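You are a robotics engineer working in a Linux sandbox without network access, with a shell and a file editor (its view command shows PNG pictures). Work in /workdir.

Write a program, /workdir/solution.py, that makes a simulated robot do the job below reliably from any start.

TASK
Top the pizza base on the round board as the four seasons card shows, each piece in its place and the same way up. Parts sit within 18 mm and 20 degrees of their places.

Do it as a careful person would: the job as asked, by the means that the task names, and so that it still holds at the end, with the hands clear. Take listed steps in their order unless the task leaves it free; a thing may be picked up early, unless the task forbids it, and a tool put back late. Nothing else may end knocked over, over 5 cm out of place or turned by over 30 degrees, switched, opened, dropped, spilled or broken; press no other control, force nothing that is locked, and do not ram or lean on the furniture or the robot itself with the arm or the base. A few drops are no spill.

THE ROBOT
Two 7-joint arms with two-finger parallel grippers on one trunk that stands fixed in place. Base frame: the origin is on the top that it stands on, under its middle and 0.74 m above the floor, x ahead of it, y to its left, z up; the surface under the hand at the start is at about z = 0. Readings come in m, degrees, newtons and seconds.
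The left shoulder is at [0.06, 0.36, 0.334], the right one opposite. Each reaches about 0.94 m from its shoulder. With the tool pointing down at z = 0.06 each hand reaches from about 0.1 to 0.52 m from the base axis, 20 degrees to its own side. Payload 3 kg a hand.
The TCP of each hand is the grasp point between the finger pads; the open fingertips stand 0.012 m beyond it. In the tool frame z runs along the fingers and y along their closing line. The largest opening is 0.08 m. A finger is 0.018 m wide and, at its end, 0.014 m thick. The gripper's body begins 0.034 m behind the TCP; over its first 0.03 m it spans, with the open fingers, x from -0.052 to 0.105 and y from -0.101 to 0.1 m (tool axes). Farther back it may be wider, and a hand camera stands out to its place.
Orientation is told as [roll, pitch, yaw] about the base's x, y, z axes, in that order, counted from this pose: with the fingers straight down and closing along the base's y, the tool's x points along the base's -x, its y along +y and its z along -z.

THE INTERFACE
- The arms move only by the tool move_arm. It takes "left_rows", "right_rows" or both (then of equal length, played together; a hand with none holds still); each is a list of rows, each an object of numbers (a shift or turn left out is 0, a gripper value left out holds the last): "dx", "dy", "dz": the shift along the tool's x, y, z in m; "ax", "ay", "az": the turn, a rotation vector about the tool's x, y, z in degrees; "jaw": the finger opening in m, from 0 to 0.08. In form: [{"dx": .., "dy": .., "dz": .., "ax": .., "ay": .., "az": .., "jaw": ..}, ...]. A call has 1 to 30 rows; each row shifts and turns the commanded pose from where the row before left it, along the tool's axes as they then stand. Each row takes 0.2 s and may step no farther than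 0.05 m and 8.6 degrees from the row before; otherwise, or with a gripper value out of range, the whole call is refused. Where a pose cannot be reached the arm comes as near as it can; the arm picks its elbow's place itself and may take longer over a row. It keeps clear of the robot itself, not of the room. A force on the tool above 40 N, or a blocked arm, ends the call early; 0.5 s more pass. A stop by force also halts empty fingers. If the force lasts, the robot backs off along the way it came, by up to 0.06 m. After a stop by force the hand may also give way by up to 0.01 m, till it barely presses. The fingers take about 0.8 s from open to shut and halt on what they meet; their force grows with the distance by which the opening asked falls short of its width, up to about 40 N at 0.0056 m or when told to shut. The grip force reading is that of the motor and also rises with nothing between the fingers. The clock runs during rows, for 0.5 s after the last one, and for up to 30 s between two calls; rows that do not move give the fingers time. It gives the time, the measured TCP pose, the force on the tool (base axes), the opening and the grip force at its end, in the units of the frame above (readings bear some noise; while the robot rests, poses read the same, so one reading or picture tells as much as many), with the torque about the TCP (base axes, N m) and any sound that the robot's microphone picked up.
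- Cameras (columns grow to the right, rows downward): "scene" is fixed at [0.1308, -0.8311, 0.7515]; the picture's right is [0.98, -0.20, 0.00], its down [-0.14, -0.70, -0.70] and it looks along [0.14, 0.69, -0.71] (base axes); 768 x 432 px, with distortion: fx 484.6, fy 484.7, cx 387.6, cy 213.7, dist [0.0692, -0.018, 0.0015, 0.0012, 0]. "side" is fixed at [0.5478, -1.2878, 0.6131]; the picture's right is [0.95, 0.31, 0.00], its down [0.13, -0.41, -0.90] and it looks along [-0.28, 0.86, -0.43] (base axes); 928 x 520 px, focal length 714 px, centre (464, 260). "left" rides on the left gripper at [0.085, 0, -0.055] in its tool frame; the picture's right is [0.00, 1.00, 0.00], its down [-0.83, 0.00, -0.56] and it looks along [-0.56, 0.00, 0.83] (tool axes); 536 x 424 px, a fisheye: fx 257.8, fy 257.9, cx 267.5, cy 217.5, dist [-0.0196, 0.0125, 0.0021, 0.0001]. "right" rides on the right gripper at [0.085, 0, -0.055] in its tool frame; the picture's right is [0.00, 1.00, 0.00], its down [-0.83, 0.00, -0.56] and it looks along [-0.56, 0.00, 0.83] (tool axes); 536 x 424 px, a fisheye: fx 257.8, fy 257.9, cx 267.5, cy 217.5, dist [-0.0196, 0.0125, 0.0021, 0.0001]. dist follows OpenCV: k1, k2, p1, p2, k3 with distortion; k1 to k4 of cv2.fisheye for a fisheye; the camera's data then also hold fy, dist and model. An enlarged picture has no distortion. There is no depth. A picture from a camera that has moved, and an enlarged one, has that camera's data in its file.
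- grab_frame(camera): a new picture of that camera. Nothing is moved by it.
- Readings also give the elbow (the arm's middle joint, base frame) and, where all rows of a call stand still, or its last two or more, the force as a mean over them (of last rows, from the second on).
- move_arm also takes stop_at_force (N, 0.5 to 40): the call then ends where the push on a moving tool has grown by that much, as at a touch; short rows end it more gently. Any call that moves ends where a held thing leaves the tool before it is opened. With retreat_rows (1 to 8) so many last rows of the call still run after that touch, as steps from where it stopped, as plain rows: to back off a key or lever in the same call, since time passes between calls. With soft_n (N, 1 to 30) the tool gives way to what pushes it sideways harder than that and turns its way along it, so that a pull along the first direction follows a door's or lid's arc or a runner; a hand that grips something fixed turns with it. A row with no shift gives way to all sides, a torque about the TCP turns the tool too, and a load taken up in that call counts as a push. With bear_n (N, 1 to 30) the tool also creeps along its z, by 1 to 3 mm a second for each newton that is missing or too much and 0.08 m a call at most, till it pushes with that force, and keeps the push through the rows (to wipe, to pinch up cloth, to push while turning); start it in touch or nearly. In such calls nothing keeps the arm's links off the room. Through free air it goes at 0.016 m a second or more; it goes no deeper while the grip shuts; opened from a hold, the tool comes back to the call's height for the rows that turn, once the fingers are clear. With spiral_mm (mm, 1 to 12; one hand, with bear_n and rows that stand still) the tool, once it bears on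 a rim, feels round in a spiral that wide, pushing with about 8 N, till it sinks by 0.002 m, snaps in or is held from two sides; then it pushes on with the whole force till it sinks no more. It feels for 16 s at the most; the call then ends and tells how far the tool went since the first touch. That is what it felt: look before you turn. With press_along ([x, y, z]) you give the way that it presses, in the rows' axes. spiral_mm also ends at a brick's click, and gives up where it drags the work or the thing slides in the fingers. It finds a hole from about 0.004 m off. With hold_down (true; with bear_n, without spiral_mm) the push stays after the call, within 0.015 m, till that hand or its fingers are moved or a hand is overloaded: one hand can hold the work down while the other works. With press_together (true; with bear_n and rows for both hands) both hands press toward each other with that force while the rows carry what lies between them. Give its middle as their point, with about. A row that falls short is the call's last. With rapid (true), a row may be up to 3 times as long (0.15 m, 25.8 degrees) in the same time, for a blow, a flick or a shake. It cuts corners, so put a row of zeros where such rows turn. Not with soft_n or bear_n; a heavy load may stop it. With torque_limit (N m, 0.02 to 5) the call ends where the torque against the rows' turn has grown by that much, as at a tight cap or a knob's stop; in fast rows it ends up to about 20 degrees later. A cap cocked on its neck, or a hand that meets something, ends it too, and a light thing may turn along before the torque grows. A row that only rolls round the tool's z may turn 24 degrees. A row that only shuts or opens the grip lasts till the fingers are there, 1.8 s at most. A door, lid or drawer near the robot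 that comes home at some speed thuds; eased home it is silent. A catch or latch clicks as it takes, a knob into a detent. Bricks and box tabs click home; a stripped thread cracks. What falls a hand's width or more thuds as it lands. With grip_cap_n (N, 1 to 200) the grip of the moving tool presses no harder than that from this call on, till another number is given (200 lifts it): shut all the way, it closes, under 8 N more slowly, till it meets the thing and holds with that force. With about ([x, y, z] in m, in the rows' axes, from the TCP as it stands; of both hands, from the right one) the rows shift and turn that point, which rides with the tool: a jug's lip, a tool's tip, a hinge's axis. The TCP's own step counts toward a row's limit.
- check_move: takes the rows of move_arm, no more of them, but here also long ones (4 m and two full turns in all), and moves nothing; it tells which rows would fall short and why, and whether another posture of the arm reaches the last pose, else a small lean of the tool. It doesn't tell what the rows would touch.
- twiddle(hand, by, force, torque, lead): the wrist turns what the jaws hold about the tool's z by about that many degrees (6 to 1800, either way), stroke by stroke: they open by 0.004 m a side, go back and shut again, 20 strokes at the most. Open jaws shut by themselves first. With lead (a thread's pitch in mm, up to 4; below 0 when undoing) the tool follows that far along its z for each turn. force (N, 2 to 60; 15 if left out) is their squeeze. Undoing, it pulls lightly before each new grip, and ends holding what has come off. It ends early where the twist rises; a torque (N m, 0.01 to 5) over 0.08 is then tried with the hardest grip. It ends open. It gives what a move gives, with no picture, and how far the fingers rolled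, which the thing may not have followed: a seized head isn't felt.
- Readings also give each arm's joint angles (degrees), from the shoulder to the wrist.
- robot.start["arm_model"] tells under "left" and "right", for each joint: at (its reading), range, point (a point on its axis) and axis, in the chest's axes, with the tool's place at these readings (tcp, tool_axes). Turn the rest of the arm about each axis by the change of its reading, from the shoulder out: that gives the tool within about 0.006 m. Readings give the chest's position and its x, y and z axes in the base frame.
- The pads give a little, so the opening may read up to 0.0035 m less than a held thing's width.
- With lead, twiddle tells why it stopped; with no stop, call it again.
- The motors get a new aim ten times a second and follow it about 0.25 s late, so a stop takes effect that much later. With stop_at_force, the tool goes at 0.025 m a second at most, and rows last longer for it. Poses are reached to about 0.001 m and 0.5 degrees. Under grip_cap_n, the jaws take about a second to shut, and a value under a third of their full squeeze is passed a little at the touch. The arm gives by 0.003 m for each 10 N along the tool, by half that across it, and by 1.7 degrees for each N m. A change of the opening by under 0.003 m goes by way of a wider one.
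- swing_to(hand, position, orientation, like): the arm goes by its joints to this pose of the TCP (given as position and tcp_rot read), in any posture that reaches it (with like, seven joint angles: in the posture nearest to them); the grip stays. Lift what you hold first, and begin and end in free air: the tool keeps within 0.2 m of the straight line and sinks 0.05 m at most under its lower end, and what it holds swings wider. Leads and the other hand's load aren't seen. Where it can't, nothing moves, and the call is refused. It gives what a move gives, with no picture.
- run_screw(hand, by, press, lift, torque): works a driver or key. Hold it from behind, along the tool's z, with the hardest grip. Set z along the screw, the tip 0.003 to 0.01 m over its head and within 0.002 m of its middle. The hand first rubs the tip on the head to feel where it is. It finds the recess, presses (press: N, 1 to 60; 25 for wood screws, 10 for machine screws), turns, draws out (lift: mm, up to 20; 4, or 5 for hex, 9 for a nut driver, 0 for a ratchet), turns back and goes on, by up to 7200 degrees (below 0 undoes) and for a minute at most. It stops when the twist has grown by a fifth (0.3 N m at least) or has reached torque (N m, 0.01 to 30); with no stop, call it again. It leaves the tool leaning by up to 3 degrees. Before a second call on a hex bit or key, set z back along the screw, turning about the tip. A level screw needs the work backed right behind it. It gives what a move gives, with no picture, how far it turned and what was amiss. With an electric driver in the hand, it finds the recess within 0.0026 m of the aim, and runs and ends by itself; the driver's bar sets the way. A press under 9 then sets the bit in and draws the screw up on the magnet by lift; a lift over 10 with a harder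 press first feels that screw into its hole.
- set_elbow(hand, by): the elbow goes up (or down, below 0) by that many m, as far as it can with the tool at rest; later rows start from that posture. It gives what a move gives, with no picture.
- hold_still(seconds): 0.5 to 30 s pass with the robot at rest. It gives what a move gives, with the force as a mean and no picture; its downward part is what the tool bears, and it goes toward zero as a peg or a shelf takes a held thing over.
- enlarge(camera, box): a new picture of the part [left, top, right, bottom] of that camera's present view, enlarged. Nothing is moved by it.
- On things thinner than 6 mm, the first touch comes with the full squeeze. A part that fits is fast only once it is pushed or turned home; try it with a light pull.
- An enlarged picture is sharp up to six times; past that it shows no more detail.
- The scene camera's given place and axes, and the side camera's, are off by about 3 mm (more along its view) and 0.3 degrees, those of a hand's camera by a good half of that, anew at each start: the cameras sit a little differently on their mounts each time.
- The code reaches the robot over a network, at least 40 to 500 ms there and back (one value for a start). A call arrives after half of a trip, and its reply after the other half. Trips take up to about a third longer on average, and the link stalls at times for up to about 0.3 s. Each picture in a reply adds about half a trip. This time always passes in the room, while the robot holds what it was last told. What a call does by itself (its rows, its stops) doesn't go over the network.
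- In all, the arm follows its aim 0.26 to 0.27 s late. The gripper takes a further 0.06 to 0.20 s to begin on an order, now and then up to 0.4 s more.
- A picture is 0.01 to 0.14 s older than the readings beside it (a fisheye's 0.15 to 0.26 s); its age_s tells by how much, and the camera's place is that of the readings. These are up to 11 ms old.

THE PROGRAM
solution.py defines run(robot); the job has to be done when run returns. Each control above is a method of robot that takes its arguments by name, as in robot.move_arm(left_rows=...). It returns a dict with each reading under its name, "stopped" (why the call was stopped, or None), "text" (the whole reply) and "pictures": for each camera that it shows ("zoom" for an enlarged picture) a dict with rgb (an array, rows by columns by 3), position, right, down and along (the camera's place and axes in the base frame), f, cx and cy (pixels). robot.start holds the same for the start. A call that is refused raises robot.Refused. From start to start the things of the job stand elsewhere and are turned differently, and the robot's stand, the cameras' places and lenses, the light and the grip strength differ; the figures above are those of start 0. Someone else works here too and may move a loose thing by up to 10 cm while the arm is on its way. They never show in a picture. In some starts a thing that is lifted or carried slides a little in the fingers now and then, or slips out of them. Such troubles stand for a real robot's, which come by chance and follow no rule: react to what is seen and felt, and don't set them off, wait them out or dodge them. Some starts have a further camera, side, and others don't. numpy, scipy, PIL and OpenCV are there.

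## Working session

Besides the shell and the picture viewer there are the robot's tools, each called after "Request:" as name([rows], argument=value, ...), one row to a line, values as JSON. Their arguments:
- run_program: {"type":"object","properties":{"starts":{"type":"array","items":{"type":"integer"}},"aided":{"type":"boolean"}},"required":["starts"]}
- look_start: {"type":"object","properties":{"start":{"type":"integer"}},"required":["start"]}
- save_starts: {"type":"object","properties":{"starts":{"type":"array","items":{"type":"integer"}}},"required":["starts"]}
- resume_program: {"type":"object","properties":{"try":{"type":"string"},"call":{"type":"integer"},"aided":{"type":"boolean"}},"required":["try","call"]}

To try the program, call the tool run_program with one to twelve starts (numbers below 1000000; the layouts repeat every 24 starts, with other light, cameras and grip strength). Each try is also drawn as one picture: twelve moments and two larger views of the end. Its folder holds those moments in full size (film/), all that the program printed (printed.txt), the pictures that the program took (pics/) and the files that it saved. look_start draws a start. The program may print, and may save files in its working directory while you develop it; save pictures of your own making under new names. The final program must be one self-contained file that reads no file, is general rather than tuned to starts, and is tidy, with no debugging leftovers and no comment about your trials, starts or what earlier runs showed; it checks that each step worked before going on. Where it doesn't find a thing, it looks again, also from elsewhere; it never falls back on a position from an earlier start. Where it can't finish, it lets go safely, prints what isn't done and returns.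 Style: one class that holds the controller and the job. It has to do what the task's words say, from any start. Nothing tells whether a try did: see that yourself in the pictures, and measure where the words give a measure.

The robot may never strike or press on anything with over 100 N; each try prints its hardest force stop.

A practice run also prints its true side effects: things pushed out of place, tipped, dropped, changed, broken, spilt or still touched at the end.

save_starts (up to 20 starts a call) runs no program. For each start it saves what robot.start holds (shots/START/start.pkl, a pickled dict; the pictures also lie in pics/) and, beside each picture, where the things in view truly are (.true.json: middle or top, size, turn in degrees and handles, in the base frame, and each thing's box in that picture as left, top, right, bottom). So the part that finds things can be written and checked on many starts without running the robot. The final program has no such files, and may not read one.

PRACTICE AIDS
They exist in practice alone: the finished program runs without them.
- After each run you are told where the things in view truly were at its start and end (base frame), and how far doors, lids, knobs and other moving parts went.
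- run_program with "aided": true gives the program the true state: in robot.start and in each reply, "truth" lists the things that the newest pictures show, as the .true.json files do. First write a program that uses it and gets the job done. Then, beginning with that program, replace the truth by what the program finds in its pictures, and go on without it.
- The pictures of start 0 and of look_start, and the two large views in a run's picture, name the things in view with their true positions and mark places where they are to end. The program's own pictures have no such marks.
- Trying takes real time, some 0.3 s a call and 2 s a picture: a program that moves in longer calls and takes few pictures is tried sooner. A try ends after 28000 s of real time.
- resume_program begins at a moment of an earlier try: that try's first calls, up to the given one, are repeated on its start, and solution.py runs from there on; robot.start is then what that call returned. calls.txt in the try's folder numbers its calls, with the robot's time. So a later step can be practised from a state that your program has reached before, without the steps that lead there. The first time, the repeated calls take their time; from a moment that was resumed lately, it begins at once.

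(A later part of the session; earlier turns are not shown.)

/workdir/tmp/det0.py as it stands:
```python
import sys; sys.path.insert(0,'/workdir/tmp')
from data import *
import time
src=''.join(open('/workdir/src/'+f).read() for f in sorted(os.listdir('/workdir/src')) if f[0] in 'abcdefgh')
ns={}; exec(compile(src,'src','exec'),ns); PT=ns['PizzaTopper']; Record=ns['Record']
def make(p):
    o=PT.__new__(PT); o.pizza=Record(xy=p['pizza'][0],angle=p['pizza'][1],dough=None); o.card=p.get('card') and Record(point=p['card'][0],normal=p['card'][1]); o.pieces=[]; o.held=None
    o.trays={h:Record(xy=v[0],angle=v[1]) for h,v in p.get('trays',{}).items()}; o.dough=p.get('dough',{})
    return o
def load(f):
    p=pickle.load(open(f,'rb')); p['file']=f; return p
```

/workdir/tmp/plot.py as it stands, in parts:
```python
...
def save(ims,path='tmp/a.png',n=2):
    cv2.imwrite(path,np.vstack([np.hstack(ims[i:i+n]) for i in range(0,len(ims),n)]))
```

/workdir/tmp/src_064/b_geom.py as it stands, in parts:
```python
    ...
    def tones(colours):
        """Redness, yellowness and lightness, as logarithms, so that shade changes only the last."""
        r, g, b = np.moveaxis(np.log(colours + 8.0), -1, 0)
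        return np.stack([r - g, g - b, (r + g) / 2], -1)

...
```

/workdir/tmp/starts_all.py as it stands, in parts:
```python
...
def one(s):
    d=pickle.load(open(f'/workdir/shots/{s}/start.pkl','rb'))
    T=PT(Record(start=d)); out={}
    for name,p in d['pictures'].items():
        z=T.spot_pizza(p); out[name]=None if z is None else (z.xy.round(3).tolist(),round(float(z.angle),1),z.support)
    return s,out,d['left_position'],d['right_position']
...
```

Request:
run_program(starts=[322,2014,2044,2033,2063,2059])

```text
start 322: the program ran to its end; ended at 30 s after 16 calls; force stops 0; side effects: none; picture: runs/070_start322/film.png
truly, at the start (base frame, m): mozzarella slice middle [0.28, -0.464, 0.015], turned -92.0 degrees; sausage slice middle [0.346, -0.466, 0.014], turned -55.0 degrees; sausage slice middle [0.412, -0.468, 0.014], turned -18.0 degrees; sausage slice middle [0.478, -0.47, 0.014], turned 19.0 degrees; mozzarella slice middle [0.189, 0.112, 0.015], turned -33.0 degrees; black olive middle [0.255, 0.108, 0.017], turned 4.0 degrees; black olive middle [0.321, 0.104, 0.017], turned 41.0 degrees; black olive middle [0.387, 0.1, 0.017], turned 78.0 degrees; mozzarella slice middle [0.182, 0.048, 0.015], turned 27.0 degrees; mushroom cap middle [0.248, 0.044, 0.016], turned 64.0 degrees; mushroom cap middle [0.314, 0.04, 0.016], turned 101.0 degrees; mushroom cap middle [0.38, 0.036, 0.016], turned 138.0 degrees; mozzarella slice middle [0.284, -0.4, 0.015], turned 88.0 degrees; tomato half middle [0.35, -0.402, 0.016], turned 125.0 degrees; tomato half middle [0.416, -0.404, 0.016], turned 162.0 degrees; tomato half middle [0.482, -0.406, 0.016], turned -161.0 degrees
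truly, at the end (base frame, m): mozzarella slice middle [0.28, -0.464, 0.015], turned -92.0 degrees; sausage slice middle [0.346, -0.466, 0.014], turned -55.0 degrees; sausage slice middle [0.412, -0.468, 0.014], turned -18.0 degrees; sausage slice middle [0.478, -0.47, 0.014], turned 19.0 degrees; mozzarella slice middle [0.189, 0.112, 0.015], turned -33.0 degrees; black olive middle [0.255, 0.108, 0.017], turned 4.0 degrees; black olive middle [0.321, 0.104, 0.017], turned 41.0 degrees; black olive middle [0.387, 0.1, 0.017], turned 78.0 degrees; mozzarella slice middle [0.182, 0.048, 0.015], turned 27.0 degrees; mushroom cap middle [0.248, 0.044, 0.016], turned 64.0 degrees; mushroom cap middle [0.314, 0.04, 0.016], turned 101.0 degrees; mushroom cap middle [0.38, 0.036, 0.016], turned 138.0 degrees; mozzarella slice middle [0.284, -0.4, 0.015], turned 88.0 degrees; tomato half middle [0.35, -0.402, 0.016], turned 125.0 degrees; tomato half middle [0.416, -0.404, 0.016], turned 162.0 degrees; tomato half middle [0.482, -0.406, 0.016], turned -161.0 degrees
Cannot go on: the card could not be read.
Not done: no topping was laid.

start 2014: the program ran to its end; ended at 516 s after 315 calls; force stops 0; side effects: none; picture: runs/070_start2014/film.png
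truly, at the start (base frame, m): mozzarella slice middle [0.263, -0.473, 0.015], turned -85.0 degrees; sausage slice middle [0.328, -0.468, 0.014], turned -48.0 degrees; sausage slice middle [0.394, -0.463, 0.014], turned -11.0 degrees; sausage slice middle [0.46, -0.457, 0.014], turned 26.0 degrees; mozzarella slice middle [0.261, 0.116, 0.015], turned -32.0 degrees; black olive middle [0.327, 0.114, 0.017], turned 5.0 degrees; black olive middle [0.393, 0.111, 0.017], turned 42.0 degrees; black olive middle [0.459, 0.109, 0.017], turned 79.0 degrees; mozzarella slice middle [0.256, 0.052, 0.015], turned 28.0 degrees; mushroom cap middle [0.321, 0.05, 0.016], turned 65.0 degrees; mushroom cap middle [0.387, 0.048, 0.016], turned 102.0 degrees; mushroom cap middle [0.453, 0.045, 0.016], turned 139.0 degrees; mozzarella slice middle [0.26, -0.409, 0.015], turned 95.0 degrees; tomato half middle [0.326, -0.404, 0.016], turned 132.0 degrees; tomato half middle [0.392, -0.398, 0.016], turned 169.0 degrees; tomato half middle [0.458, -0.393, 0.016], turned -154.0 degrees
truly, at the end (base frame, m): mozzarella slice middle [0.389, -0.219, 0.027], turned -117.0 degrees; sausage slice middle [0.446, -0.211, 0.026], turned -32.0 degrees; sausage slice middle [0.383, -0.272, 0.026], turned 65.0 degrees; sausage slice middle [0.421, -0.251, 0.026], turned -10.0 degrees; mozzarella slice middle [0.388, -0.153, 0.027], turned 2.0 degrees; black olive middle [0.444, -0.158, 0.029], turned -90.0 degrees; black olive middle [0.385, -0.098, 0.029], turned -90.0 degrees; black olive middle [0.42, -0.122, 0.029], turned 90.0 degrees; mozzarella slice middle [0.323, -0.152, 0.027], turned 56.0 degrees; mushroom cap middle [0.293, -0.12, 0.028], turned 29.0 degrees; mushroom cap middle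 [0.33, -0.098, 0.028], turned 3.0 degrees; mushroom cap middle [0.269, -0.158, 0.028], turned 151.0 degrees; mozzarella slice middle [0.325, -0.218, 0.027], turned 55.0 degrees; tomato half middle [0.291, -0.247, 0.028], turned 165.0 degrees; tomato half middle [0.331, -0.271, 0.028], turned 178.0 degrees; tomato half middle [0.272, -0.211, 0.028], turned -161.0 degrees
Setback: the mozzarella is no longer under the hand.
All 16 pieces lie in their places.

start 2044: the program ran to its end; ended at 2886 s after 1092 calls; force stops 0; side effects: none; picture: runs/070_start2044/film.png
truly, at the start (base frame, m): mozzarella slice middle [0.23, -0.485, 0.015], turned -90.0 degrees; sausage slice middle [0.296, -0.484, 0.014], turned -53.0 degrees; sausage slice middle [0.362, -0.484, 0.014], turned -16.0 degrees; sausage slice middle [0.428, -0.484, 0.014], turned 21.0 degrees; mozzarella slice middle [0.248, 0.099, 0.015], turned -27.0 degrees; black olive middle [0.314, 0.103, 0.017], turned 10.0 degrees; black olive middle [0.38, 0.106, 0.017], turned 47.0 degrees; black olive middle [0.446, 0.109, 0.017], turned 84.0 degrees; mozzarella slice middle [0.248, 0.035, 0.015], turned 33.0 degrees; mushroom cap middle [0.314, 0.039, 0.016], turned 70.0 degrees; mushroom cap middle [0.38, 0.042, 0.016], turned 107.0 degrees; mushroom cap middle [0.446, 0.045, 0.016], turned 144.0 degrees; mozzarella slice middle [0.233, -0.421, 0.015], turned 90.0 degrees; tomato half middle [0.299, -0.42, 0.016], turned 127.0 degrees; tomato half middle [0.365, -0.42, 0.016], turned 164.0 degrees; tomato half middle [0.431, -0.42, 0.016], turned -159.0 degrees
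truly, at the end (base frame, m): mozzarella slice middle [0.422, -0.252, 0.027], turned -113.0 degrees; sausage slice middle [0.296, -0.484, 0.014], turned -53.0 degrees; sausage slice middle [0.362, -0.484, 0.014], turned -16.0 degrees; sausage slice middle [0.428, -0.484, 0.014], turned 21.0 degrees; mozzarella slice middle [0.389, -0.154, 0.027], turned -27.0 degrees; black olive middle [0.38, -0.098, 0.029], turned -90.0 degrees; black olive middle [0.422, -0.124, 0.029], turned -94.0 degrees; black olive middle [0.442, -0.161, 0.029], turned 89.0 degrees; mozzarella slice middle [0.327, -0.155, 0.027], turned 61.0 degrees; mushroom cap middle [0.291, -0.122, 0.028], turned 35.0 degrees; mushroom cap middle [0.33, -0.1, 0.028], turned 7.0 degrees; mushroom cap middle [0.273, -0.159, 0.028], turned 160.0 degrees; mozzarella slice middle [0.324, -0.22, 0.027], turned 67.0 degrees; tomato half middle [0.295, -0.245, 0.028], turned 159.0 degrees; tomato half middle [0.33, -0.269, 0.028], turned -111.0 degrees; tomato half middle [0.271, -0.21, 0.028], turned -158.0 degrees
Setback: the mozzarella is no longer under the hand.
Setback: the mozzarella is not where it was seen.
Not done: places still lack mozzarella, mozzarella, mozzarella.

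start 2033: the program ran to its end; ended at 591 s after 364 calls; force stops 0; side effects: none; picture: runs/070_start2033/film.png
truly, at the start (base frame, m): mozzarella slice middle [0.242, -0.465, 0.015], turned -88.0 degrees; sausage slice middle [0.308, -0.463, 0.014], turned -51.0 degrees; sausage slice middle [0.374, -0.461, 0.014], turned -14.0 degrees; sausage slice middle [0.44, -0.459, 0.014], turned 23.0 degrees; mozzarella slice middle [0.19, 0.116, 0.015], turned -33.0 degrees; black olive middle [0.256, 0.112, 0.017], turned 4.0 degrees; black olive middle [0.322, 0.109, 0.017], turned 41.0 degrees; black olive middle [0.388, 0.105, 0.017], turned 78.0 degrees; mozzarella slice middle [0.183, 0.052, 0.015], turned 27.0 degrees; mushroom cap middle [0.249, 0.049, 0.016], turned 64.0 degrees; mushroom cap middle [0.315, 0.045, 0.016], turned 101.0 degrees; mushroom cap middle [0.381, 0.041, 0.016], turned 138.0 degrees; mozzarella slice middle [0.243, -0.401, 0.015], turned 92.0 degrees; tomato half middle [0.309, -0.399, 0.016], turned 129.0 degrees; tomato half middle [0.375, -0.397, 0.016], turned 166.0 degrees; tomato half middle [0.441, -0.395, 0.016], turned -157.0 degrees
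truly, at the end (base frame, m): mozzarella slice middle [0.391, -0.214, 0.027], turned -113.0 degrees; sausage slice middle [0.441, -0.21, 0.026], turned -31.0 degrees; sausage slice middle [0.386, -0.271, 0.026], turned 70.0 degrees; sausage slice middle [0.421, -0.245, 0.026], turned -37.0 degrees; mozzarella slice middle [0.391, -0.15, 0.027], turned -17.0 degrees; black olive middle [0.445, -0.154, 0.029], turned -91.0 degrees; black olive middle [0.386, -0.095, 0.029], turned -91.0 degrees; black olive middle [0.423, -0.122, 0.029], turned 85.0 degrees; mozzarella slice middle [0.324, -0.15, 0.027], turned 46.0 degrees; mushroom cap middle [0.268, -0.158, 0.028], turned 76.0 degrees; mushroom cap middle [0.292, -0.12, 0.028], turned 66.0 degrees; mushroom cap middle [0.333, -0.091, 0.028], turned 36.0 degrees; mozzarella slice middle [0.325, -0.218, 0.027], turned 65.0 degrees; tomato half middle [0.289, -0.25, 0.028], turned 161.0 degrees; tomato half middle [0.332, -0.268, 0.028], turned -174.0 degrees; tomato half middle [0.272, -0.211, 0.028], turned -165.0 degrees
Setback: the mozzarella slipped from the fingers.
Setback: the sausage is no longer under the hand.
All 16 pieces lie in their places.

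start 2063: the program ran to its end; ended at 567 s after 332 calls; force stops 0; side effects: none; picture: runs/070_start2063/film.png
truly, at the start (base frame, m): mozzarella slice middle [0.262, -0.47, 0.015], turned -87.0 degrees; sausage slice middle [0.328, -0.467, 0.014], turned -50.0 degrees; sausage slice middle [0.394, -0.463, 0.014], turned -13.0 degrees; sausage slice middle [0.46, -0.46, 0.014], turned 24.0 degrees; mozzarella slice middle [0.192, 0.087, 0.015], turned -24.0 degrees; black olive middle [0.258, 0.094, 0.017], turned 13.0 degrees; black olive middle [0.324, 0.101, 0.017], turned 50.0 degrees; black olive middle [0.389, 0.107, 0.017], turned 87.0 degrees; mozzarella slice middle [0.196, 0.023, 0.015], turned 36.0 degrees; mushroom cap middle [0.262, 0.03, 0.016], turned 73.0 degrees; mushroom cap middle [0.327, 0.037, 0.016], turned 110.0 degrees; mushroom cap middle [0.393, 0.043, 0.016], turned 147.0 degrees; mozzarella slice middle [0.262, -0.406, 0.015], turned 93.0 degrees; tomato half middle [0.328, -0.403, 0.016], turned 130.0 degrees; tomato half middle [0.393, -0.399, 0.016], turned 167.0 degrees; tomato half middle [0.459, -0.396, 0.016], turned -156.0 degrees
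truly, at the end (base frame, m): mozzarella slice middle [0.389, -0.217, 0.027], turned -121.0 degrees; sausage slice middle [0.442, -0.213, 0.026], turned -38.0 degrees; sausage slice middle [0.383, -0.27, 0.026], turned 64.0 degrees; sausage slice middle [0.418, -0.248, 0.026], turned -12.0 degrees; mozzarella slice middle [0.389, -0.153, 0.027], turned 36.0 degrees; black olive middle [0.443, -0.157, 0.029], turned 90.0 degrees; black olive middle [0.384, -0.094, 0.029], turned 89.0 degrees; black olive middle [0.422, -0.123, 0.029], turned 87.0 degrees; mozzarella slice middle [0.323, -0.151, 0.027], turned 68.0 degrees; mushroom cap middle [0.292, -0.121, 0.028], turned 32.0 degrees; mushroom cap middle [0.33, -0.096, 0.028], turned 5.0 degrees; mushroom cap middle [0.27, -0.16, 0.028], turned 158.0 degrees; mozzarella slice middle [0.326, -0.22, 0.027], turned 54.0 degrees; tomato half middle [0.292, -0.249, 0.028], turned 163.0 degrees; tomato half middle [0.332, -0.271, 0.028], turned -173.0 degrees; tomato half middle [0.275, -0.211, 0.028], turned -164.0 degrees
Setback: the mozzarella is no longer under the hand.
All 16 pieces lie in their places.

start 2059: the program ran to its end; ended at 584 s after 309 calls; force stops 0; side effects: none; picture: runs/070_start2059/film.png
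truly, at the start (base frame, m): mozzarella slice middle [0.243, -0.456, 0.015], turned -94.0 degrees; sausage slice middle [0.309, -0.461, 0.014], turned -57.0 degrees; sausage slice middle [0.375, -0.465, 0.014], turned -20.0 degrees; sausage slice middle [0.441, -0.469, 0.014], turned 17.0 degrees; mozzarella slice middle [0.25, 0.12, 0.015], turned -31.0 degrees; black olive middle [0.316, 0.119, 0.017], turned 6.0 degrees; black olive middle [0.382, 0.117, 0.017], turned 43.0 degrees; black olive middle [0.448, 0.116, 0.017], turned 80.0 degrees; mozzarella slice middle [0.246, 0.056, 0.015], turned 29.0 degrees; mushroom cap middle [0.312, 0.055, 0.016], turned 66.0 degrees; mushroom cap middle [0.378, 0.054, 0.016], turned 103.0 degrees; mushroom cap middle [0.444, 0.052, 0.016], turned 140.0 degrees; mozzarella slice middle [0.25, -0.393, 0.015], turned 86.0 degrees; tomato half middle [0.316, -0.397, 0.016], turned 123.0 degrees; tomato half middle [0.382, -0.401, 0.016], turned 160.0 degrees; tomato half middle [0.448, -0.405, 0.016], turned -163.0 degrees
truly, at the end (base frame, m): mozzarella slice middle [0.388, -0.217, 0.027], turned -115.0 degrees; sausage slice middle [0.384, -0.272, 0.026], turned 23.0 degrees; sausage slice middle [0.422, -0.25, 0.026], turned -56.0 degrees; sausage slice middle [0.446, -0.211, 0.026], turned 33.0 degrees; mozzarella slice middle [0.389, -0.155, 0.027], turned 7.0 degrees; black olive middle [0.443, -0.158, 0.029], turned -92.0 degrees; black olive middle [0.382, -0.098, 0.029], turned -92.0 degrees; black olive middle [0.419, -0.123, 0.029], turned 89.0 degrees; mozzarella slice middle [0.323, -0.154, 0.027], turned 46.0 degrees; mushroom cap middle [0.292, -0.122, 0.028], turned 31.0 degrees; mushroom cap middle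 [0.329, -0.1, 0.028], turned 5.0 degrees; mushroom cap middle [0.27, -0.158, 0.028], turned 158.0 degrees; mozzarella slice middle [0.324, -0.218, 0.027], turned 46.0 degrees; tomato half middle [0.293, -0.25, 0.028], turned 160.0 degrees; tomato half middle [0.33, -0.272, 0.028], turned 168.0 degrees; tomato half middle [0.27, -0.212, 0.028], turned -167.0 degrees
Setback: the mozzarella is no longer under the hand.
All 16 pieces lie in their places.
```

```bash
cd /workdir && ls runs/070_start322/pics runs/ | tr '\n' ' ' | cut -c1-1500; echo; ls runs/070_start2044/pics | head -20 | tr '\n' ' '; echo; cat runs/070_start322/pics/005_left.json 2>/dev/null | head -40; cat tmp/data.py
```

```text
runs/: 004_start0 005_start0 006_start19 006_start21 006_start5 006_start7 007_start0 008_start0 009_start0 010_start0 011_start0 012_start0 013_start0 014_start26 014_start27 014_start28 014_start33 014_start38 014_start41 014_start58 014_start71 015_start28 015_start41 016_start0 017_start1 018_start102 018_start107 019_start102 019_start107 019_start112 020_start112 020_start71 021_start112 022_start112 022_start41 022_start71 023_start112 023_start71 024_start112 024_start41 024_start71 025_start102 025_start112 025_start41 025_start71 026_start123 027_start112 027_start71 028_start200 028_start201 028_start202 028_start203 029_start204 029_start205 029_start206 029_start207 029_start208 029_start209 029_start210 029_start211 029_start212 029_start213 029_start214 029_start215 030_start1012 030_start1022 030_start216 030_start217 030_start218 030_start219 030_start220 030_start221 030_start222 030_start223 032_start112 032_start71 033_start1012 033_start102 033_start112 033_start123 033_start41 033_start71 034_start41 034_start71 035_start1012 035_start41 035_start71 036_start1012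 036_start71 037_start102 038_start102 039_start107 039_start112 039_start123 039_start137 039_start141 039_start152 040_start230 040_start231 040_start232 041_start1012 041_start112 041_start41 041_start71 042_start1012 042_start112 042_start207 042_start216 042_start41 042_start71 043_start232 043_start233 043_start234 043_start235 043_start236 043_start237 043_start238 043_start239 044_start10

000_left.json 000_left.png 000_right.json 000_right.png 000_scene.json 000_scene.png 000_side.json 000_side.png 003_left.json 003_left.png 006_left.json 006_left.png 008_left.json 008_left.png 010_left.json 010_left.png 013_left.json 013_left.png 015_left.json 015_left.png 
import pickle,glob,sys,cv2,numpy as np,os
sys.path.insert(0,'/workdir/tmp')
from cam import *; from mont import mont
KINDS=['mozzarella','sausage','olive','mushroom','tomato']
def files(pattern='runs/01[3-9]*'):
    return [f for d in sorted(glob.glob('/workdir/'+pattern)) for f in sorted(glob.glob(d+'/p*.pkl'))]
def things(p):
    T=p.get('truth') or []; T=T['things'] if isinstance(T,dict) else T
    return [dict(t,kind=[k for k in KINDS if k in t['name']][0]) for t in T]
def usable(p): return p.get('model')=='fisheye' and p['along'][2]<-0.55 and p['position'][2]<0.3 and p.get('pizza') is not None
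```

```bash
cd /workdir && ls runs/070_start2044/pics | wc -l; ls runs/070_start2044/pics | sort | sed -n 9,24p | tr '\n' ' '; cat runs/070_start322/pics/006_left.json | tr -d '\n ' ; echo; python3 -c "
from PIL import Image
import glob
a=sorted(glob.glob('runs/070_start322/pics/0*_left.png'))[1:5]; b=sorted(glob.glob('runs/070_start2044/pics/0*_left.png'))[1:5]
print(a,b)
W=Image.new('RGB',(536*3,848))
for i,f in enumerate(a[:3]): W.paste(Image.open(f),(536*i,0))
for i,f in enumerate(b[:3]): W.paste(Image.open(f),(536*i,424))
W.save('tmp/cards.png')"
```

```text
610
003_left.json 003_left.png 006_left.json 006_left.png 008_left.json 008_left.png 010_left.json 010_left.png 013_left.json 013_left.png 015_left.json 015_left.png 018_left.json 018_left.png 022_right.json 022_right.png {"position":[0.3345,-0.0971,0.3136],"right":[0.0032,1.0,0.0021],"down":[0.3364,-0.003,0.9417],"along":[0.9417,-0.0024,-0.3364],"f":257.8,"cx":267.5,"cy":217.5,"fy":257.9,"dist":[-0.0196,0.0125,0.0021,0.0001],"model":"fisheye","age_s":0.246}
['runs/070_start322/pics/003_left.png', 'runs/070_start322/pics/006_left.png', 'runs/070_start322/pics/009_left.png', 'runs/070_start322/pics/011_left.png'] ['runs/070_start2044/pics/003_left.png', 'runs/070_start2044/pics/006_left.png', 'runs/070_start2044/pics/008_left.png', 'runs/070_start2044/pics/010_left.png']
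```

View /workdir/tmp/cards.png

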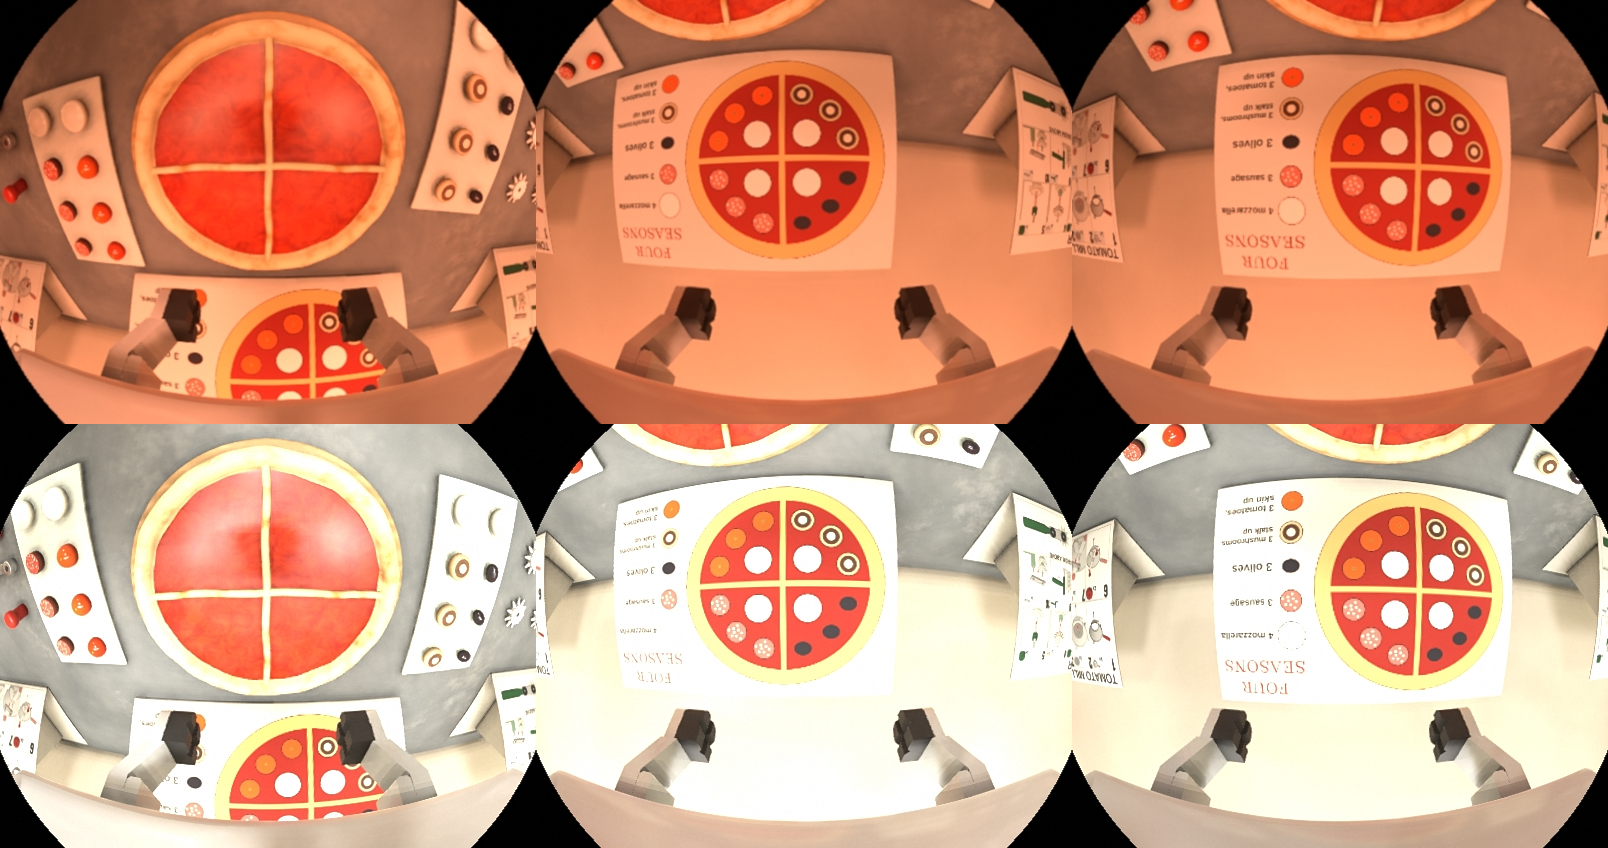

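```bash
cd /workdir && cat > tmp/casts.py <<'E'
import sys; sys.path.insert(0,'/workdir/tmp')
from det0 import *
R=[]
for s in sorted(os.listdir('/workdir/shots'),key=int):
    d=pickle.load(open(f'/workdir/shots/{s}/start.pkl','rb'))
    for h in('left','right'):
        im=d['pictures'][h]['rgb'].astype(np.float32)
        body=im[408:422,200:336].reshape(-1,3); t=PT.tones(np.median(body,0))
        mid=im[20:280,120:416]; g=mid.mean(-1)
        lap=np.abs(g-cv2.GaussianBlur(g,(0,0),1.0))
        R.append((s,h,*t,(mid.max(-1)>250).mean(),np.median(g),np.median(lap),np.percentile(lap,99)/np.percentile(np.abs(g-cv2.GaussianBlur(g,(0,0),3.0)),99)))
pickle.dump(R,open('/workdir/tmp/casts.pkl','wb'))
A=np.array([r[2:] for r in R]); names='red yellow light clip median noise sharp'.split()
pick=[]
for i,n in enumerate(names):
    o=np.argsort(A[:,i]); print(n,np.percentile(A[:,i],[0,2,10,50,90,98,100]).round(2),'lo',[R[k][0]+R[k][1][0] for k in o[:4]],'hi',[R[k][0]+R[k][1][0] for k in o[::-1][:5]])
    pick+=[o[0],o[-1]] if n not in('clip','light') else [o[-1]]
W=np.zeros((318*3,402*4,3),np.uint8)
for j,k in enumerate(pick[:12]):
    d=pickle.load(open(f'/workdir/shots/{R[k][0]}/start.pkl','rb')); im=cv2.resize(d['pictures'][R[k][1]]['rgb'],(402,318),interpolation=cv2.INTER_AREA)
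    cv2.putText(im,R[k][0]+R[k][1][0],(2,14),0,.5,(255,255,0),1); W[j//4*318:j//4*318+318,j%4*402:j%4*402+402]=im
cv2.imwrite('/workdir/tmp/casts.png',W[...,::-1])
E
python3 tmp/casts.py
```

```text
red [0.03 0.05 0.08 0.14 0.2  0.22 0.56] lo ['2026r', '2060r', '4r', '2037r'] hi ['322l', '15l', '2077l', '2025l', '2042l']
yellow [0.02 0.07 0.09 0.15 0.2  0.22 0.38] lo ['2026r', '2066r', '2020r', '2037r'] hi ['322l', '2025l', '2050l', '18l', '2010r']
light [4.4  4.5  4.6  4.79 4.97 5.07 5.33] lo ['2046l', '2010r', '2053l', '2079l'] hi ['2044l', '2054l', '2006r', '2015l', '2029r']
clip [0.   0.   0.   0.   0.01 0.12 0.3 ] lo ['0r', '1r', '2r', '2l'] hi ['2044l', '2065r', '322l', '2068l', '2035l']
median [ 86.    90.29  99.37 118.83 139.33 153.93 182.67] lo ['2057r', '0r', '2010r', '2077r'] hi ['2044l', '2065r', '2068l', '2035l', '2032l']
noise [0.53 0.54 0.58 0.66 0.77 0.85 0.93] lo ['2029l', '1012r', '322l', '20l'] hi ['2044l', '2002r', '2020l', '2056l', '2054l']
sharp [0.28 0.3  0.32 0.39 0.5  0.53 0.54] lo ['2043l', '2060l', '2029r', '2052l'] hi ['2002r', '2057r', '2012l', '2003l', '2044l']
```

View /workdir/tmp/casts.png

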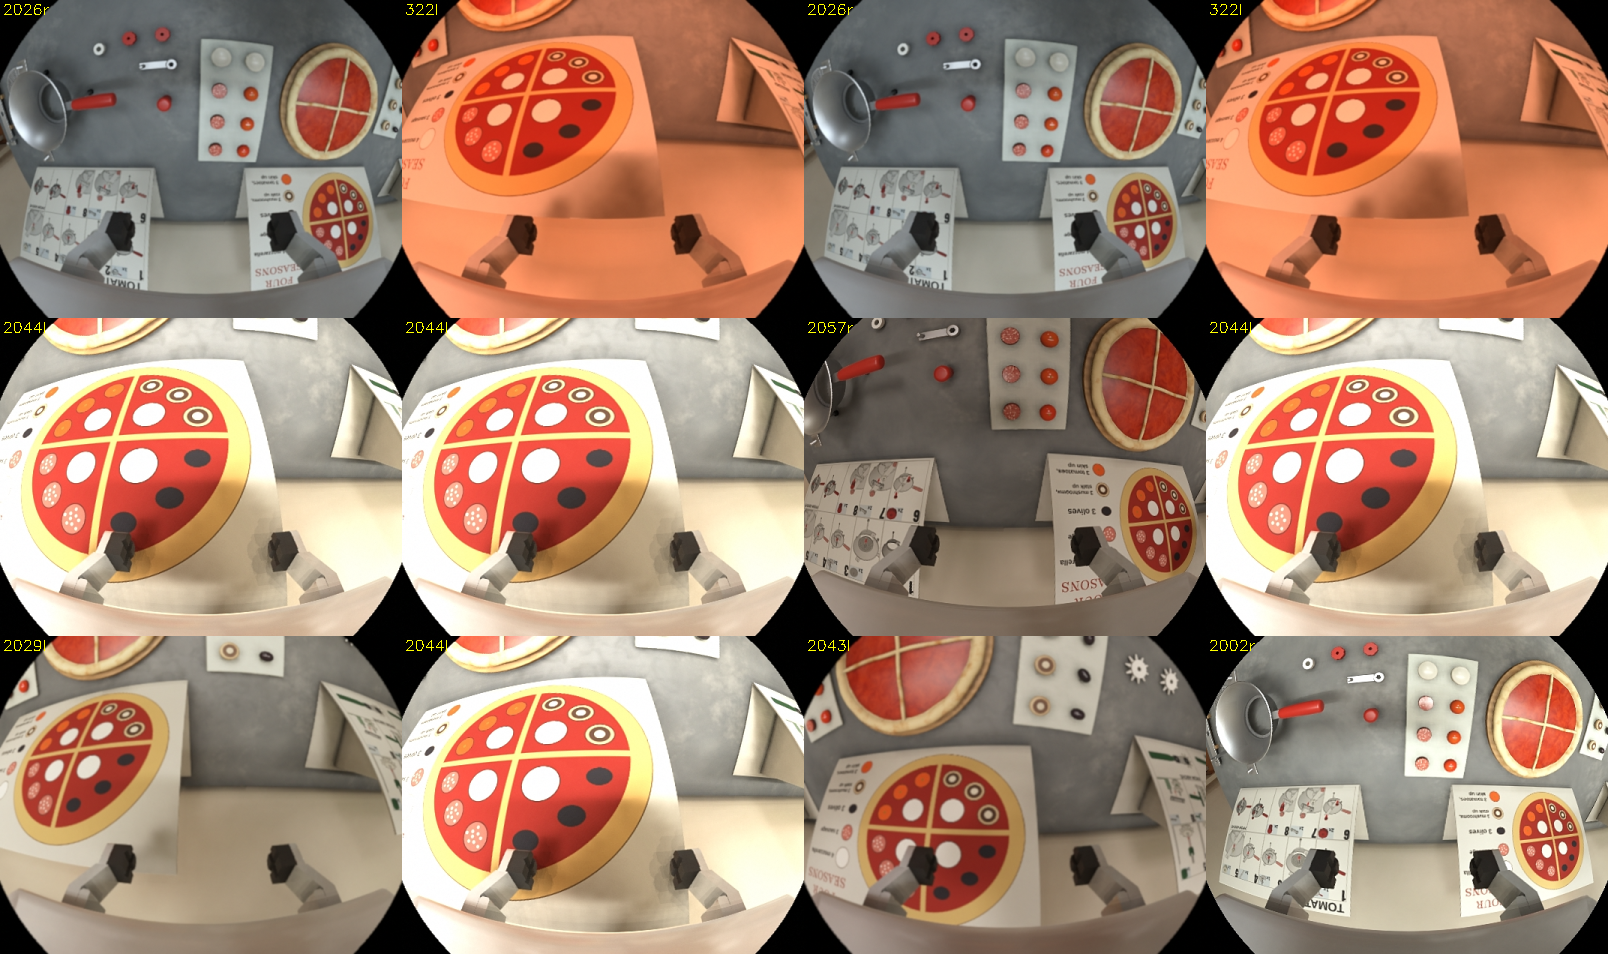

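Request:
save_starts(starts=[2080,2081,2082,2083,2084,2085,2086,2087,2088,2089,2090,2091,2092,2093,2094,2095,2096,2097,2098,2099])

```text
shots/2080: start.pkl, pics/000_scene.true.json, pics/000_right.true.json, pics/000_left.true.json, pics/000_side.true.json
shots/2081: start.pkl, pics/000_scene.true.json, pics/000_right.true.json, pics/000_left.true.json, pics/000_side.true.json
shots/2082: start.pkl, pics/000_scene.true.json, pics/000_right.true.json, pics/000_left.true.json, pics/000_side.true.json
shots/2083: start.pkl, pics/000_scene.true.json, pics/000_right.true.json, pics/000_left.true.json, pics/000_side.true.json
shots/2084: start.pkl, pics/000_scene.true.json, pics/000_right.true.json, pics/000_left.true.json, pics/000_side.true.json
shots/2085: start.pkl, pics/000_scene.true.json, pics/000_right.true.json, pics/000_left.true.json, pics/000_side.true.json
shots/2086: start.pkl, pics/000_scene.true.json, pics/000_right.true.json, pics/000_left.true.json, pics/000_side.true.json
shots/2087: start.pkl, pics/000_scene.true.json, pics/000_right.true.json, pics/000_left.true.json, pics/000_side.true.json
shots/2088: start.pkl, pics/000_scene.true.json, pics/000_right.true.json, pics/000_left.true.json, pics/000_side.true.json
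shots/2089: start.pkl, pics/000_scene.true.json, pics/000_right.true.json, pics/000_left.true.json, pics/000_side.true.json
shots/2090: start.pkl, pics/000_scene.true.json, pics/000_right.true.json, pics/000_left.true.json, pics/000_side.true.json
shots/2091: start.pkl, pics/000_scene.true.json, pics/000_right.true.json, pics/000_left.true.json, pics/000_side.true.json
shots/2092: start.pkl, pics/000_scene.true.json, pics/000_right.true.json, pics/000_left.true.json, pics/000_side.true.json
shots/2093: start.pkl, pics/000_scene.true.json, pics/000_right.true.json, pics/000_left.true.json, pics/000_side.true.json
shots/2094: start.pkl, pics/000_scene.true.json, pics/000_right.true.json, pics/000_left.true.json, pics/000_side.true.json
shots/2095: start.pkl, pics/000_scene.true.json, pics/000_right.true.json, pics/000_left.true.json, pics/000_side.true.json
shots/2096: start.pkl, pics/000_scene.true.json, pics/000_right.true.json, pics/000_left.true.json, pics/000_side.true.json
shots/2097: start.pkl, pics/000_scene.true.json, pics/000_right.true.json, pics/000_left.true.json, pics/000_side.true.json
shots/2098: start.pkl, pics/000_scene.true.json, pics/000_right.true.json, pics/000_left.true.json, pics/000_side.true.json
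shots/2099: start.pkl, pics/000_scene.true.json, pics/000_right.true.json, pics/000_left.true.json, pics/000_side.true.json
```

Request:
save_starts(starts=[2100,2101,2102,2103,2104,2105,2106,2107,2108,2109,2110,2111,2112,2113,2114,2115,2116,2117,2118,2119])

```text
shots/2100: start.pkl, pics/000_scene.true.json, pics/000_right.true.json, pics/000_left.true.json, pics/000_side.true.json
shots/2101: start.pkl, pics/000_scene.true.json, pics/000_right.true.json, pics/000_left.true.json, pics/000_side.true.json
shots/2102: start.pkl, pics/000_scene.true.json, pics/000_right.true.json, pics/000_left.true.json, pics/000_side.true.json
shots/2103: start.pkl, pics/000_scene.true.json, pics/000_right.true.json, pics/000_left.true.json, pics/000_side.true.json
shots/2104: start.pkl, pics/000_scene.true.json, pics/000_right.true.json, pics/000_left.true.json, pics/000_side.true.json
shots/2105: start.pkl, pics/000_scene.true.json, pics/000_right.true.json, pics/000_left.true.json, pics/000_side.true.json
shots/2106: start.pkl, pics/000_scene.true.json, pics/000_right.true.json, pics/000_left.true.json, pics/000_side.true.json
shots/2107: start.pkl, pics/000_scene.true.json, pics/000_right.true.json, pics/000_left.true.json, pics/000_side.true.json
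shots/2108: start.pkl, pics/000_scene.true.json, pics/000_right.true.json, pics/000_left.true.json, pics/000_side.true.json
shots/2109: start.pkl, pics/000_scene.true.json, pics/000_right.true.json, pics/000_left.true.json, pics/000_side.true.json
shots/2110: start.pkl, pics/000_scene.true.json, pics/000_right.true.json, pics/000_left.true.json, pics/000_side.true.json
shots/2111: start.pkl, pics/000_scene.true.json, pics/000_right.true.json, pics/000_left.true.json, pics/000_side.true.json
shots/2112: start.pkl, pics/000_scene.true.json, pics/000_right.true.json, pics/000_left.true.json, pics/000_side.true.json
shots/2113: start.pkl, pics/000_scene.true.json, pics/000_right.true.json, pics/000_left.true.json, pics/000_side.true.json
shots/2114: start.pkl, pics/000_scene.true.json, pics/000_right.true.json, pics/000_left.true.json, pics/000_side.true.json
shots/2115: start.pkl, pics/000_scene.true.json, pics/000_right.true.json, pics/000_left.true.json, pics/000_side.true.json
shots/2116: start.pkl, pics/000_scene.true.json, pics/000_right.true.json, pics/000_left.true.json, pics/000_side.true.json
shots/2117: start.pkl, pics/000_scene.true.json, pics/000_right.true.json, pics/000_left.true.json, pics/000_side.true.json
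shots/2118: start.pkl, pics/000_scene.true.json, pics/000_right.true.json, pics/000_left.true.json, pics/000_side.true.json
shots/2119: start.pkl, pics/000_scene.true.json, pics/000_right.true.json, pics/000_left.true.json, pics/000_side.true.json
```

Request:
save_starts(starts=[2120,2121,2122,2123,2124,2125,2126,2127,2128,2129,2130,2131,2132,2133,2134,2135,2136,2137,2138,2139])

```text
shots/2120: start.pkl, pics/000_scene.true.json, pics/000_right.true.json, pics/000_left.true.json, pics/000_side.true.json
shots/2121: start.pkl, pics/000_scene.true.json, pics/000_right.true.json, pics/000_left.true.json, pics/000_side.true.json
shots/2122: start.pkl, pics/000_scene.true.json, pics/000_right.true.json, pics/000_left.true.json, pics/000_side.true.json
shots/2123: start.pkl, pics/000_scene.true.json, pics/000_right.true.json, pics/000_left.true.json, pics/000_side.true.json
shots/2124: start.pkl, pics/000_scene.true.json, pics/000_right.true.json, pics/000_left.true.json, pics/000_side.true.json
shots/2125: start.pkl, pics/000_scene.true.json, pics/000_right.true.json, pics/000_left.true.json, pics/000_side.true.json
shots/2126: start.pkl, pics/000_scene.true.json, pics/000_right.true.json, pics/000_left.true.json, pics/000_side.true.json
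shots/2127: start.pkl, pics/000_scene.true.json, pics/000_right.true.json, pics/000_left.true.json, pics/000_side.true.json
shots/2128: start.pkl, pics/000_scene.true.json, pics/000_right.true.json, pics/000_left.true.json, pics/000_side.true.json
shots/2129: start.pkl, pics/000_scene.true.json, pics/000_right.true.json, pics/000_left.true.json, pics/000_side.true.json
shots/2130: start.pkl, pics/000_scene.true.json, pics/000_right.true.json, pics/000_left.true.json, pics/000_side.true.json
shots/2131: start.pkl, pics/000_scene.true.json, pics/000_right.true.json, pics/000_left.true.json, pics/000_side.true.json
shots/2132: start.pkl, pics/000_scene.true.json, pics/000_right.true.json, pics/000_left.true.json, pics/000_side.true.json
shots/2133: start.pkl, pics/000_scene.true.json, pics/000_right.true.json, pics/000_left.true.json, pics/000_side.true.json
shots/2134: start.pkl, pics/000_scene.true.json, pics/000_right.true.json, pics/000_left.true.json, pics/000_side.true.json
shots/2135: start.pkl, pics/000_scene.true.json, pics/000_right.true.json, pics/000_left.true.json, pics/000_side.true.json
shots/2136: start.pkl, pics/000_scene.true.json, pics/000_right.true.json, pics/000_left.true.json, pics/000_side.true.json
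shots/2137: start.pkl, pics/000_scene.true.json, pics/000_right.true.json, pics/000_left.true.json, pics/000_side.true.json
shots/2138: start.pkl, pics/000_scene.true.json, pics/000_right.true.json, pics/000_left.true.json, pics/000_side.true.json
shots/2139: start.pkl, pics/000_scene.true.json, pics/000_right.true.json, pics/000_left.true.json, pics/000_side.true.json
```

Request:
save_starts(starts=[2140,2141,2142,2143,2144,2145,2146,2147,2148,2149,2150,2151,2152,2153,2154,2155,2156,2157,2158,2159])

```text
shots/2140: start.pkl, pics/000_scene.true.json, pics/000_right.true.json, pics/000_left.true.json, pics/000_side.true.json
shots/2141: start.pkl, pics/000_scene.true.json, pics/000_right.true.json, pics/000_left.true.json, pics/000_side.true.json
shots/2142: start.pkl, pics/000_scene.true.json, pics/000_right.true.json, pics/000_left.true.json, pics/000_side.true.json
shots/2143: start.pkl, pics/000_scene.true.json, pics/000_right.true.json, pics/000_left.true.json, pics/000_side.true.json
shots/2144: start.pkl, pics/000_scene.true.json, pics/000_right.true.json, pics/000_left.true.json, pics/000_side.true.json
shots/2145: start.pkl, pics/000_scene.true.json, pics/000_right.true.json, pics/000_left.true.json, pics/000_side.true.json
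shots/2146: start.pkl, pics/000_scene.true.json, pics/000_right.true.json, pics/000_left.true.json, pics/000_side.true.json
shots/2147: start.pkl, pics/000_scene.true.json, pics/000_right.true.json, pics/000_left.true.json, pics/000_side.true.json
shots/2148: start.pkl, pics/000_scene.true.json, pics/000_right.true.json, pics/000_left.true.json, pics/000_side.true.json
shots/2149: start.pkl, pics/000_scene.true.json, pics/000_right.true.json, pics/000_left.true.json, pics/000_side.true.json
shots/2150: start.pkl, pics/000_scene.true.json, pics/000_right.true.json, pics/000_left.true.json, pics/000_side.true.json
shots/2151: start.pkl, pics/000_scene.true.json, pics/000_right.true.json, pics/000_left.true.json, pics/000_side.true.json
shots/2152: start.pkl, pics/000_scene.true.json, pics/000_right.true.json, pics/000_left.true.json, pics/000_side.true.json
shots/2153: start.pkl, pics/000_scene.true.json, pics/000_right.true.json, pics/000_left.true.json, pics/000_side.true.json
shots/2154: start.pkl, pics/000_scene.true.json, pics/000_right.true.json, pics/000_left.true.json, pics/000_side.true.json
shots/2155: start.pkl, pics/000_scene.true.json, pics/000_right.true.json, pics/000_left.true.json, pics/000_side.true.json
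shots/2156: start.pkl, pics/000_scene.true.json, pics/000_right.true.json, pics/000_left.true.json, pics/000_side.true.json
shots/2157: start.pkl, pics/000_scene.true.json, pics/000_right.true.json, pics/000_left.true.json, pics/000_side.true.json
shots/2158: start.pkl, pics/000_scene.true.json, pics/000_right.true.json, pics/000_left.true.json, pics/000_side.true.json
shots/2159: start.pkl, pics/000_scene.true.json, pics/000_right.true.json, pics/000_left.true.json, pics/000_side.true.json
```

Request:
save_starts(starts=[2160,2161,2162,2163,2164,2165,2166,2167,2168,2169,2170,2171,2172,2173,2174,2175,2176,2177,2178,2179])

```text
shots/2160: start.pkl, pics/000_scene.true.json, pics/000_right.true.json, pics/000_left.true.json, pics/000_side.true.json
shots/2161: start.pkl, pics/000_scene.true.json, pics/000_right.true.json, pics/000_left.true.json, pics/000_side.true.json
shots/2162: start.pkl, pics/000_scene.true.json, pics/000_right.true.json, pics/000_left.true.json, pics/000_side.true.json
shots/2163: start.pkl, pics/000_scene.true.json, pics/000_right.true.json, pics/000_left.true.json, pics/000_side.true.json
shots/2164: start.pkl, pics/000_scene.true.json, pics/000_right.true.json, pics/000_left.true.json, pics/000_side.true.json
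shots/2165: start.pkl, pics/000_scene.true.json, pics/000_right.true.json, pics/000_left.true.json, pics/000_side.true.json
shots/2166: start.pkl, pics/000_scene.true.json, pics/000_right.true.json, pics/000_left.true.json, pics/000_side.true.json
shots/2167: start.pkl, pics/000_scene.true.json, pics/000_right.true.json, pics/000_left.true.json, pics/000_side.true.json
shots/2168: start.pkl, pics/000_scene.true.json, pics/000_right.true.json, pics/000_left.true.json, pics/000_side.true.json
shots/2169: start.pkl, pics/000_scene.true.json, pics/000_right.true.json, pics/000_left.true.json, pics/000_side.true.json
shots/2170: start.pkl, pics/000_scene.true.json, pics/000_right.true.json, pics/000_left.true.json, pics/000_side.true.json
shots/2171: start.pkl, pics/000_scene.true.json, pics/000_right.true.json, pics/000_left.true.json, pics/000_side.true.json
shots/2172: start.pkl, pics/000_scene.true.json, pics/000_right.true.json, pics/000_left.true.json, pics/000_side.true.json
shots/2173: start.pkl, pics/000_scene.true.json, pics/000_right.true.json, pics/000_left.true.json, pics/000_side.true.json
shots/2174: start.pkl, pics/000_scene.true.json, pics/000_right.true.json, pics/000_left.true.json, pics/000_side.true.json
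shots/2175: start.pkl, pics/000_scene.true.json, pics/000_right.true.json, pics/000_left.true.json, pics/000_side.true.json
shots/2176: start.pkl, pics/000_scene.true.json, pics/000_right.true.json, pics/000_left.true.json, pics/000_side.true.json
shots/2177: start.pkl, pics/000_scene.true.json, pics/000_right.true.json, pics/000_left.true.json, pics/000_side.true.json
shots/2178: start.pkl, pics/000_scene.true.json, pics/000_right.true.json, pics/000_left.true.json, pics/000_side.true.json
shots/2179: start.pkl, pics/000_scene.true.json, pics/000_right.true.json, pics/000_left.true.json, pics/000_side.true.json
```

Request:
save_starts(starts=[2180,2181,2182,2183,2184,2185,2186,2187,2188,2189,2190,2191,2192,2193,2194,2195,2196,2197,2198,2199])

```text
shots/2180: start.pkl, pics/000_scene.true.json, pics/000_right.true.json, pics/000_left.true.json, pics/000_side.true.json
shots/2181: start.pkl, pics/000_scene.true.json, pics/000_right.true.json, pics/000_left.true.json, pics/000_side.true.json
shots/2182: start.pkl, pics/000_scene.true.json, pics/000_right.true.json, pics/000_left.true.json, pics/000_side.true.json
shots/2183: start.pkl, pics/000_scene.true.json, pics/000_right.true.json, pics/000_left.true.json, pics/000_side.true.json
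shots/2184: start.pkl, pics/000_scene.true.json, pics/000_right.true.json, pics/000_left.true.json, pics/000_side.true.json
shots/2185: start.pkl, pics/000_scene.true.json, pics/000_right.true.json, pics/000_left.true.json, pics/000_side.true.json
shots/2186: start.pkl, pics/000_scene.true.json, pics/000_right.true.json, pics/000_left.true.json, pics/000_side.true.json
shots/2187: start.pkl, pics/000_scene.true.json, pics/000_right.true.json, pics/000_left.true.json, pics/000_side.true.json
shots/2188: start.pkl, pics/000_scene.true.json, pics/000_right.true.json, pics/000_left.true.json, pics/000_side.true.json
shots/2189: start.pkl, pics/000_scene.true.json, pics/000_right.true.json, pics/000_left.true.json, pics/000_side.true.json
shots/2190: start.pkl, pics/000_scene.true.json, pics/000_right.true.json, pics/000_left.true.json, pics/000_side.true.json
shots/2191: start.pkl, pics/000_scene.true.json, pics/000_right.true.json, pics/000_left.true.json, pics/000_side.true.json
shots/2192: start.pkl, pics/000_scene.true.json, pics/000_right.true.json, pics/000_left.true.json, pics/000_side.true.json
shots/2193: start.pkl, pics/000_scene.true.json, pics/000_right.true.json, pics/000_left.true.json, pics/000_side.true.json
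shots/2194: start.pkl, pics/000_scene.true.json, pics/000_right.true.json, pics/000_left.true.json, pics/000_side.true.json
shots/2195: start.pkl, pics/000_scene.true.json, pics/000_right.true.json, pics/000_left.true.json, pics/000_side.true.json
shots/2196: start.pkl, pics/000_scene.true.json, pics/000_right.true.json, pics/000_left.true.json, pics/000_side.true.json
shots/2197: start.pkl, pics/000_scene.true.json, pics/000_right.true.json, pics/000_left.true.json, pics/000_side.true.json
shots/2198: start.pkl, pics/000_scene.true.json, pics/000_right.true.json, pics/000_left.true.json, pics/000_side.true.json
shots/2199: start.pkl, pics/000_scene.true.json, pics/000_right.true.json, pics/000_left.true.json, pics/000_side.true.json
```

Request:
save_starts(starts=[2200,2201,2202,2203,2204,2205,2206,2207,2208,2209,2210,2211,2212,2213,2214,2215,2216,2217,2218,2219])

```text
shots/2200: start.pkl, pics/000_scene.true.json, pics/000_right.true.json, pics/000_left.true.json, pics/000_side.true.json
shots/2201: start.pkl, pics/000_scene.true.json, pics/000_right.true.json, pics/000_left.true.json, pics/000_side.true.json
shots/2202: start.pkl, pics/000_scene.true.json, pics/000_right.true.json, pics/000_left.true.json, pics/000_side.true.json
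shots/2203: start.pkl, pics/000_scene.true.json, pics/000_right.true.json, pics/000_left.true.json, pics/000_side.true.json
shots/2204: start.pkl, pics/000_scene.true.json, pics/000_right.true.json, pics/000_left.true.json, pics/000_side.true.json
shots/2205: start.pkl, pics/000_scene.true.json, pics/000_right.true.json, pics/000_left.true.json, pics/000_side.true.json
shots/2206: start.pkl, pics/000_scene.true.json, pics/000_right.true.json, pics/000_left.true.json, pics/000_side.true.json
shots/2207: start.pkl, pics/000_scene.true.json, pics/000_right.true.json, pics/000_left.true.json, pics/000_side.true.json
shots/2208: start.pkl, pics/000_scene.true.json, pics/000_right.true.json, pics/000_left.true.json, pics/000_side.true.json
shots/2209: start.pkl, pics/000_scene.true.json, pics/000_right.true.json, pics/000_left.true.json, pics/000_side.true.json
shots/2210: start.pkl, pics/000_scene.true.json, pics/000_right.true.json, pics/000_left.true.json, pics/000_side.true.json
shots/2211: start.pkl, pics/000_scene.true.json, pics/000_right.true.json, pics/000_left.true.json, pics/000_side.true.json
shots/2212: start.pkl, pics/000_scene.true.json, pics/000_right.true.json, pics/000_left.true.json, pics/000_side.true.json
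shots/2213: start.pkl, pics/000_scene.true.json, pics/000_right.true.json, pics/000_left.true.json, pics/000_side.true.json
shots/2214: start.pkl, pics/000_scene.true.json, pics/000_right.true.json, pics/000_left.true.json, pics/000_side.true.json
shots/2215: start.pkl, pics/000_scene.true.json, pics/000_right.true.json, pics/000_left.true.json, pics/000_side.true.json
shots/2216: start.pkl, pics/000_scene.true.json, pics/000_right.true.json, pics/000_left.true.json, pics/000_side.true.json
shots/2217: start.pkl, pics/000_scene.true.json, pics/000_right.true.json, pics/000_left.true.json, pics/000_side.true.json
shots/2218: start.pkl, pics/000_scene.true.json, pics/000_right.true.json, pics/000_left.true.json, pics/000_side.true.json
shots/2219: start.pkl, pics/000_scene.true.json, pics/000_right.true.json, pics/000_left.true.json, pics/000_side.true.json
```

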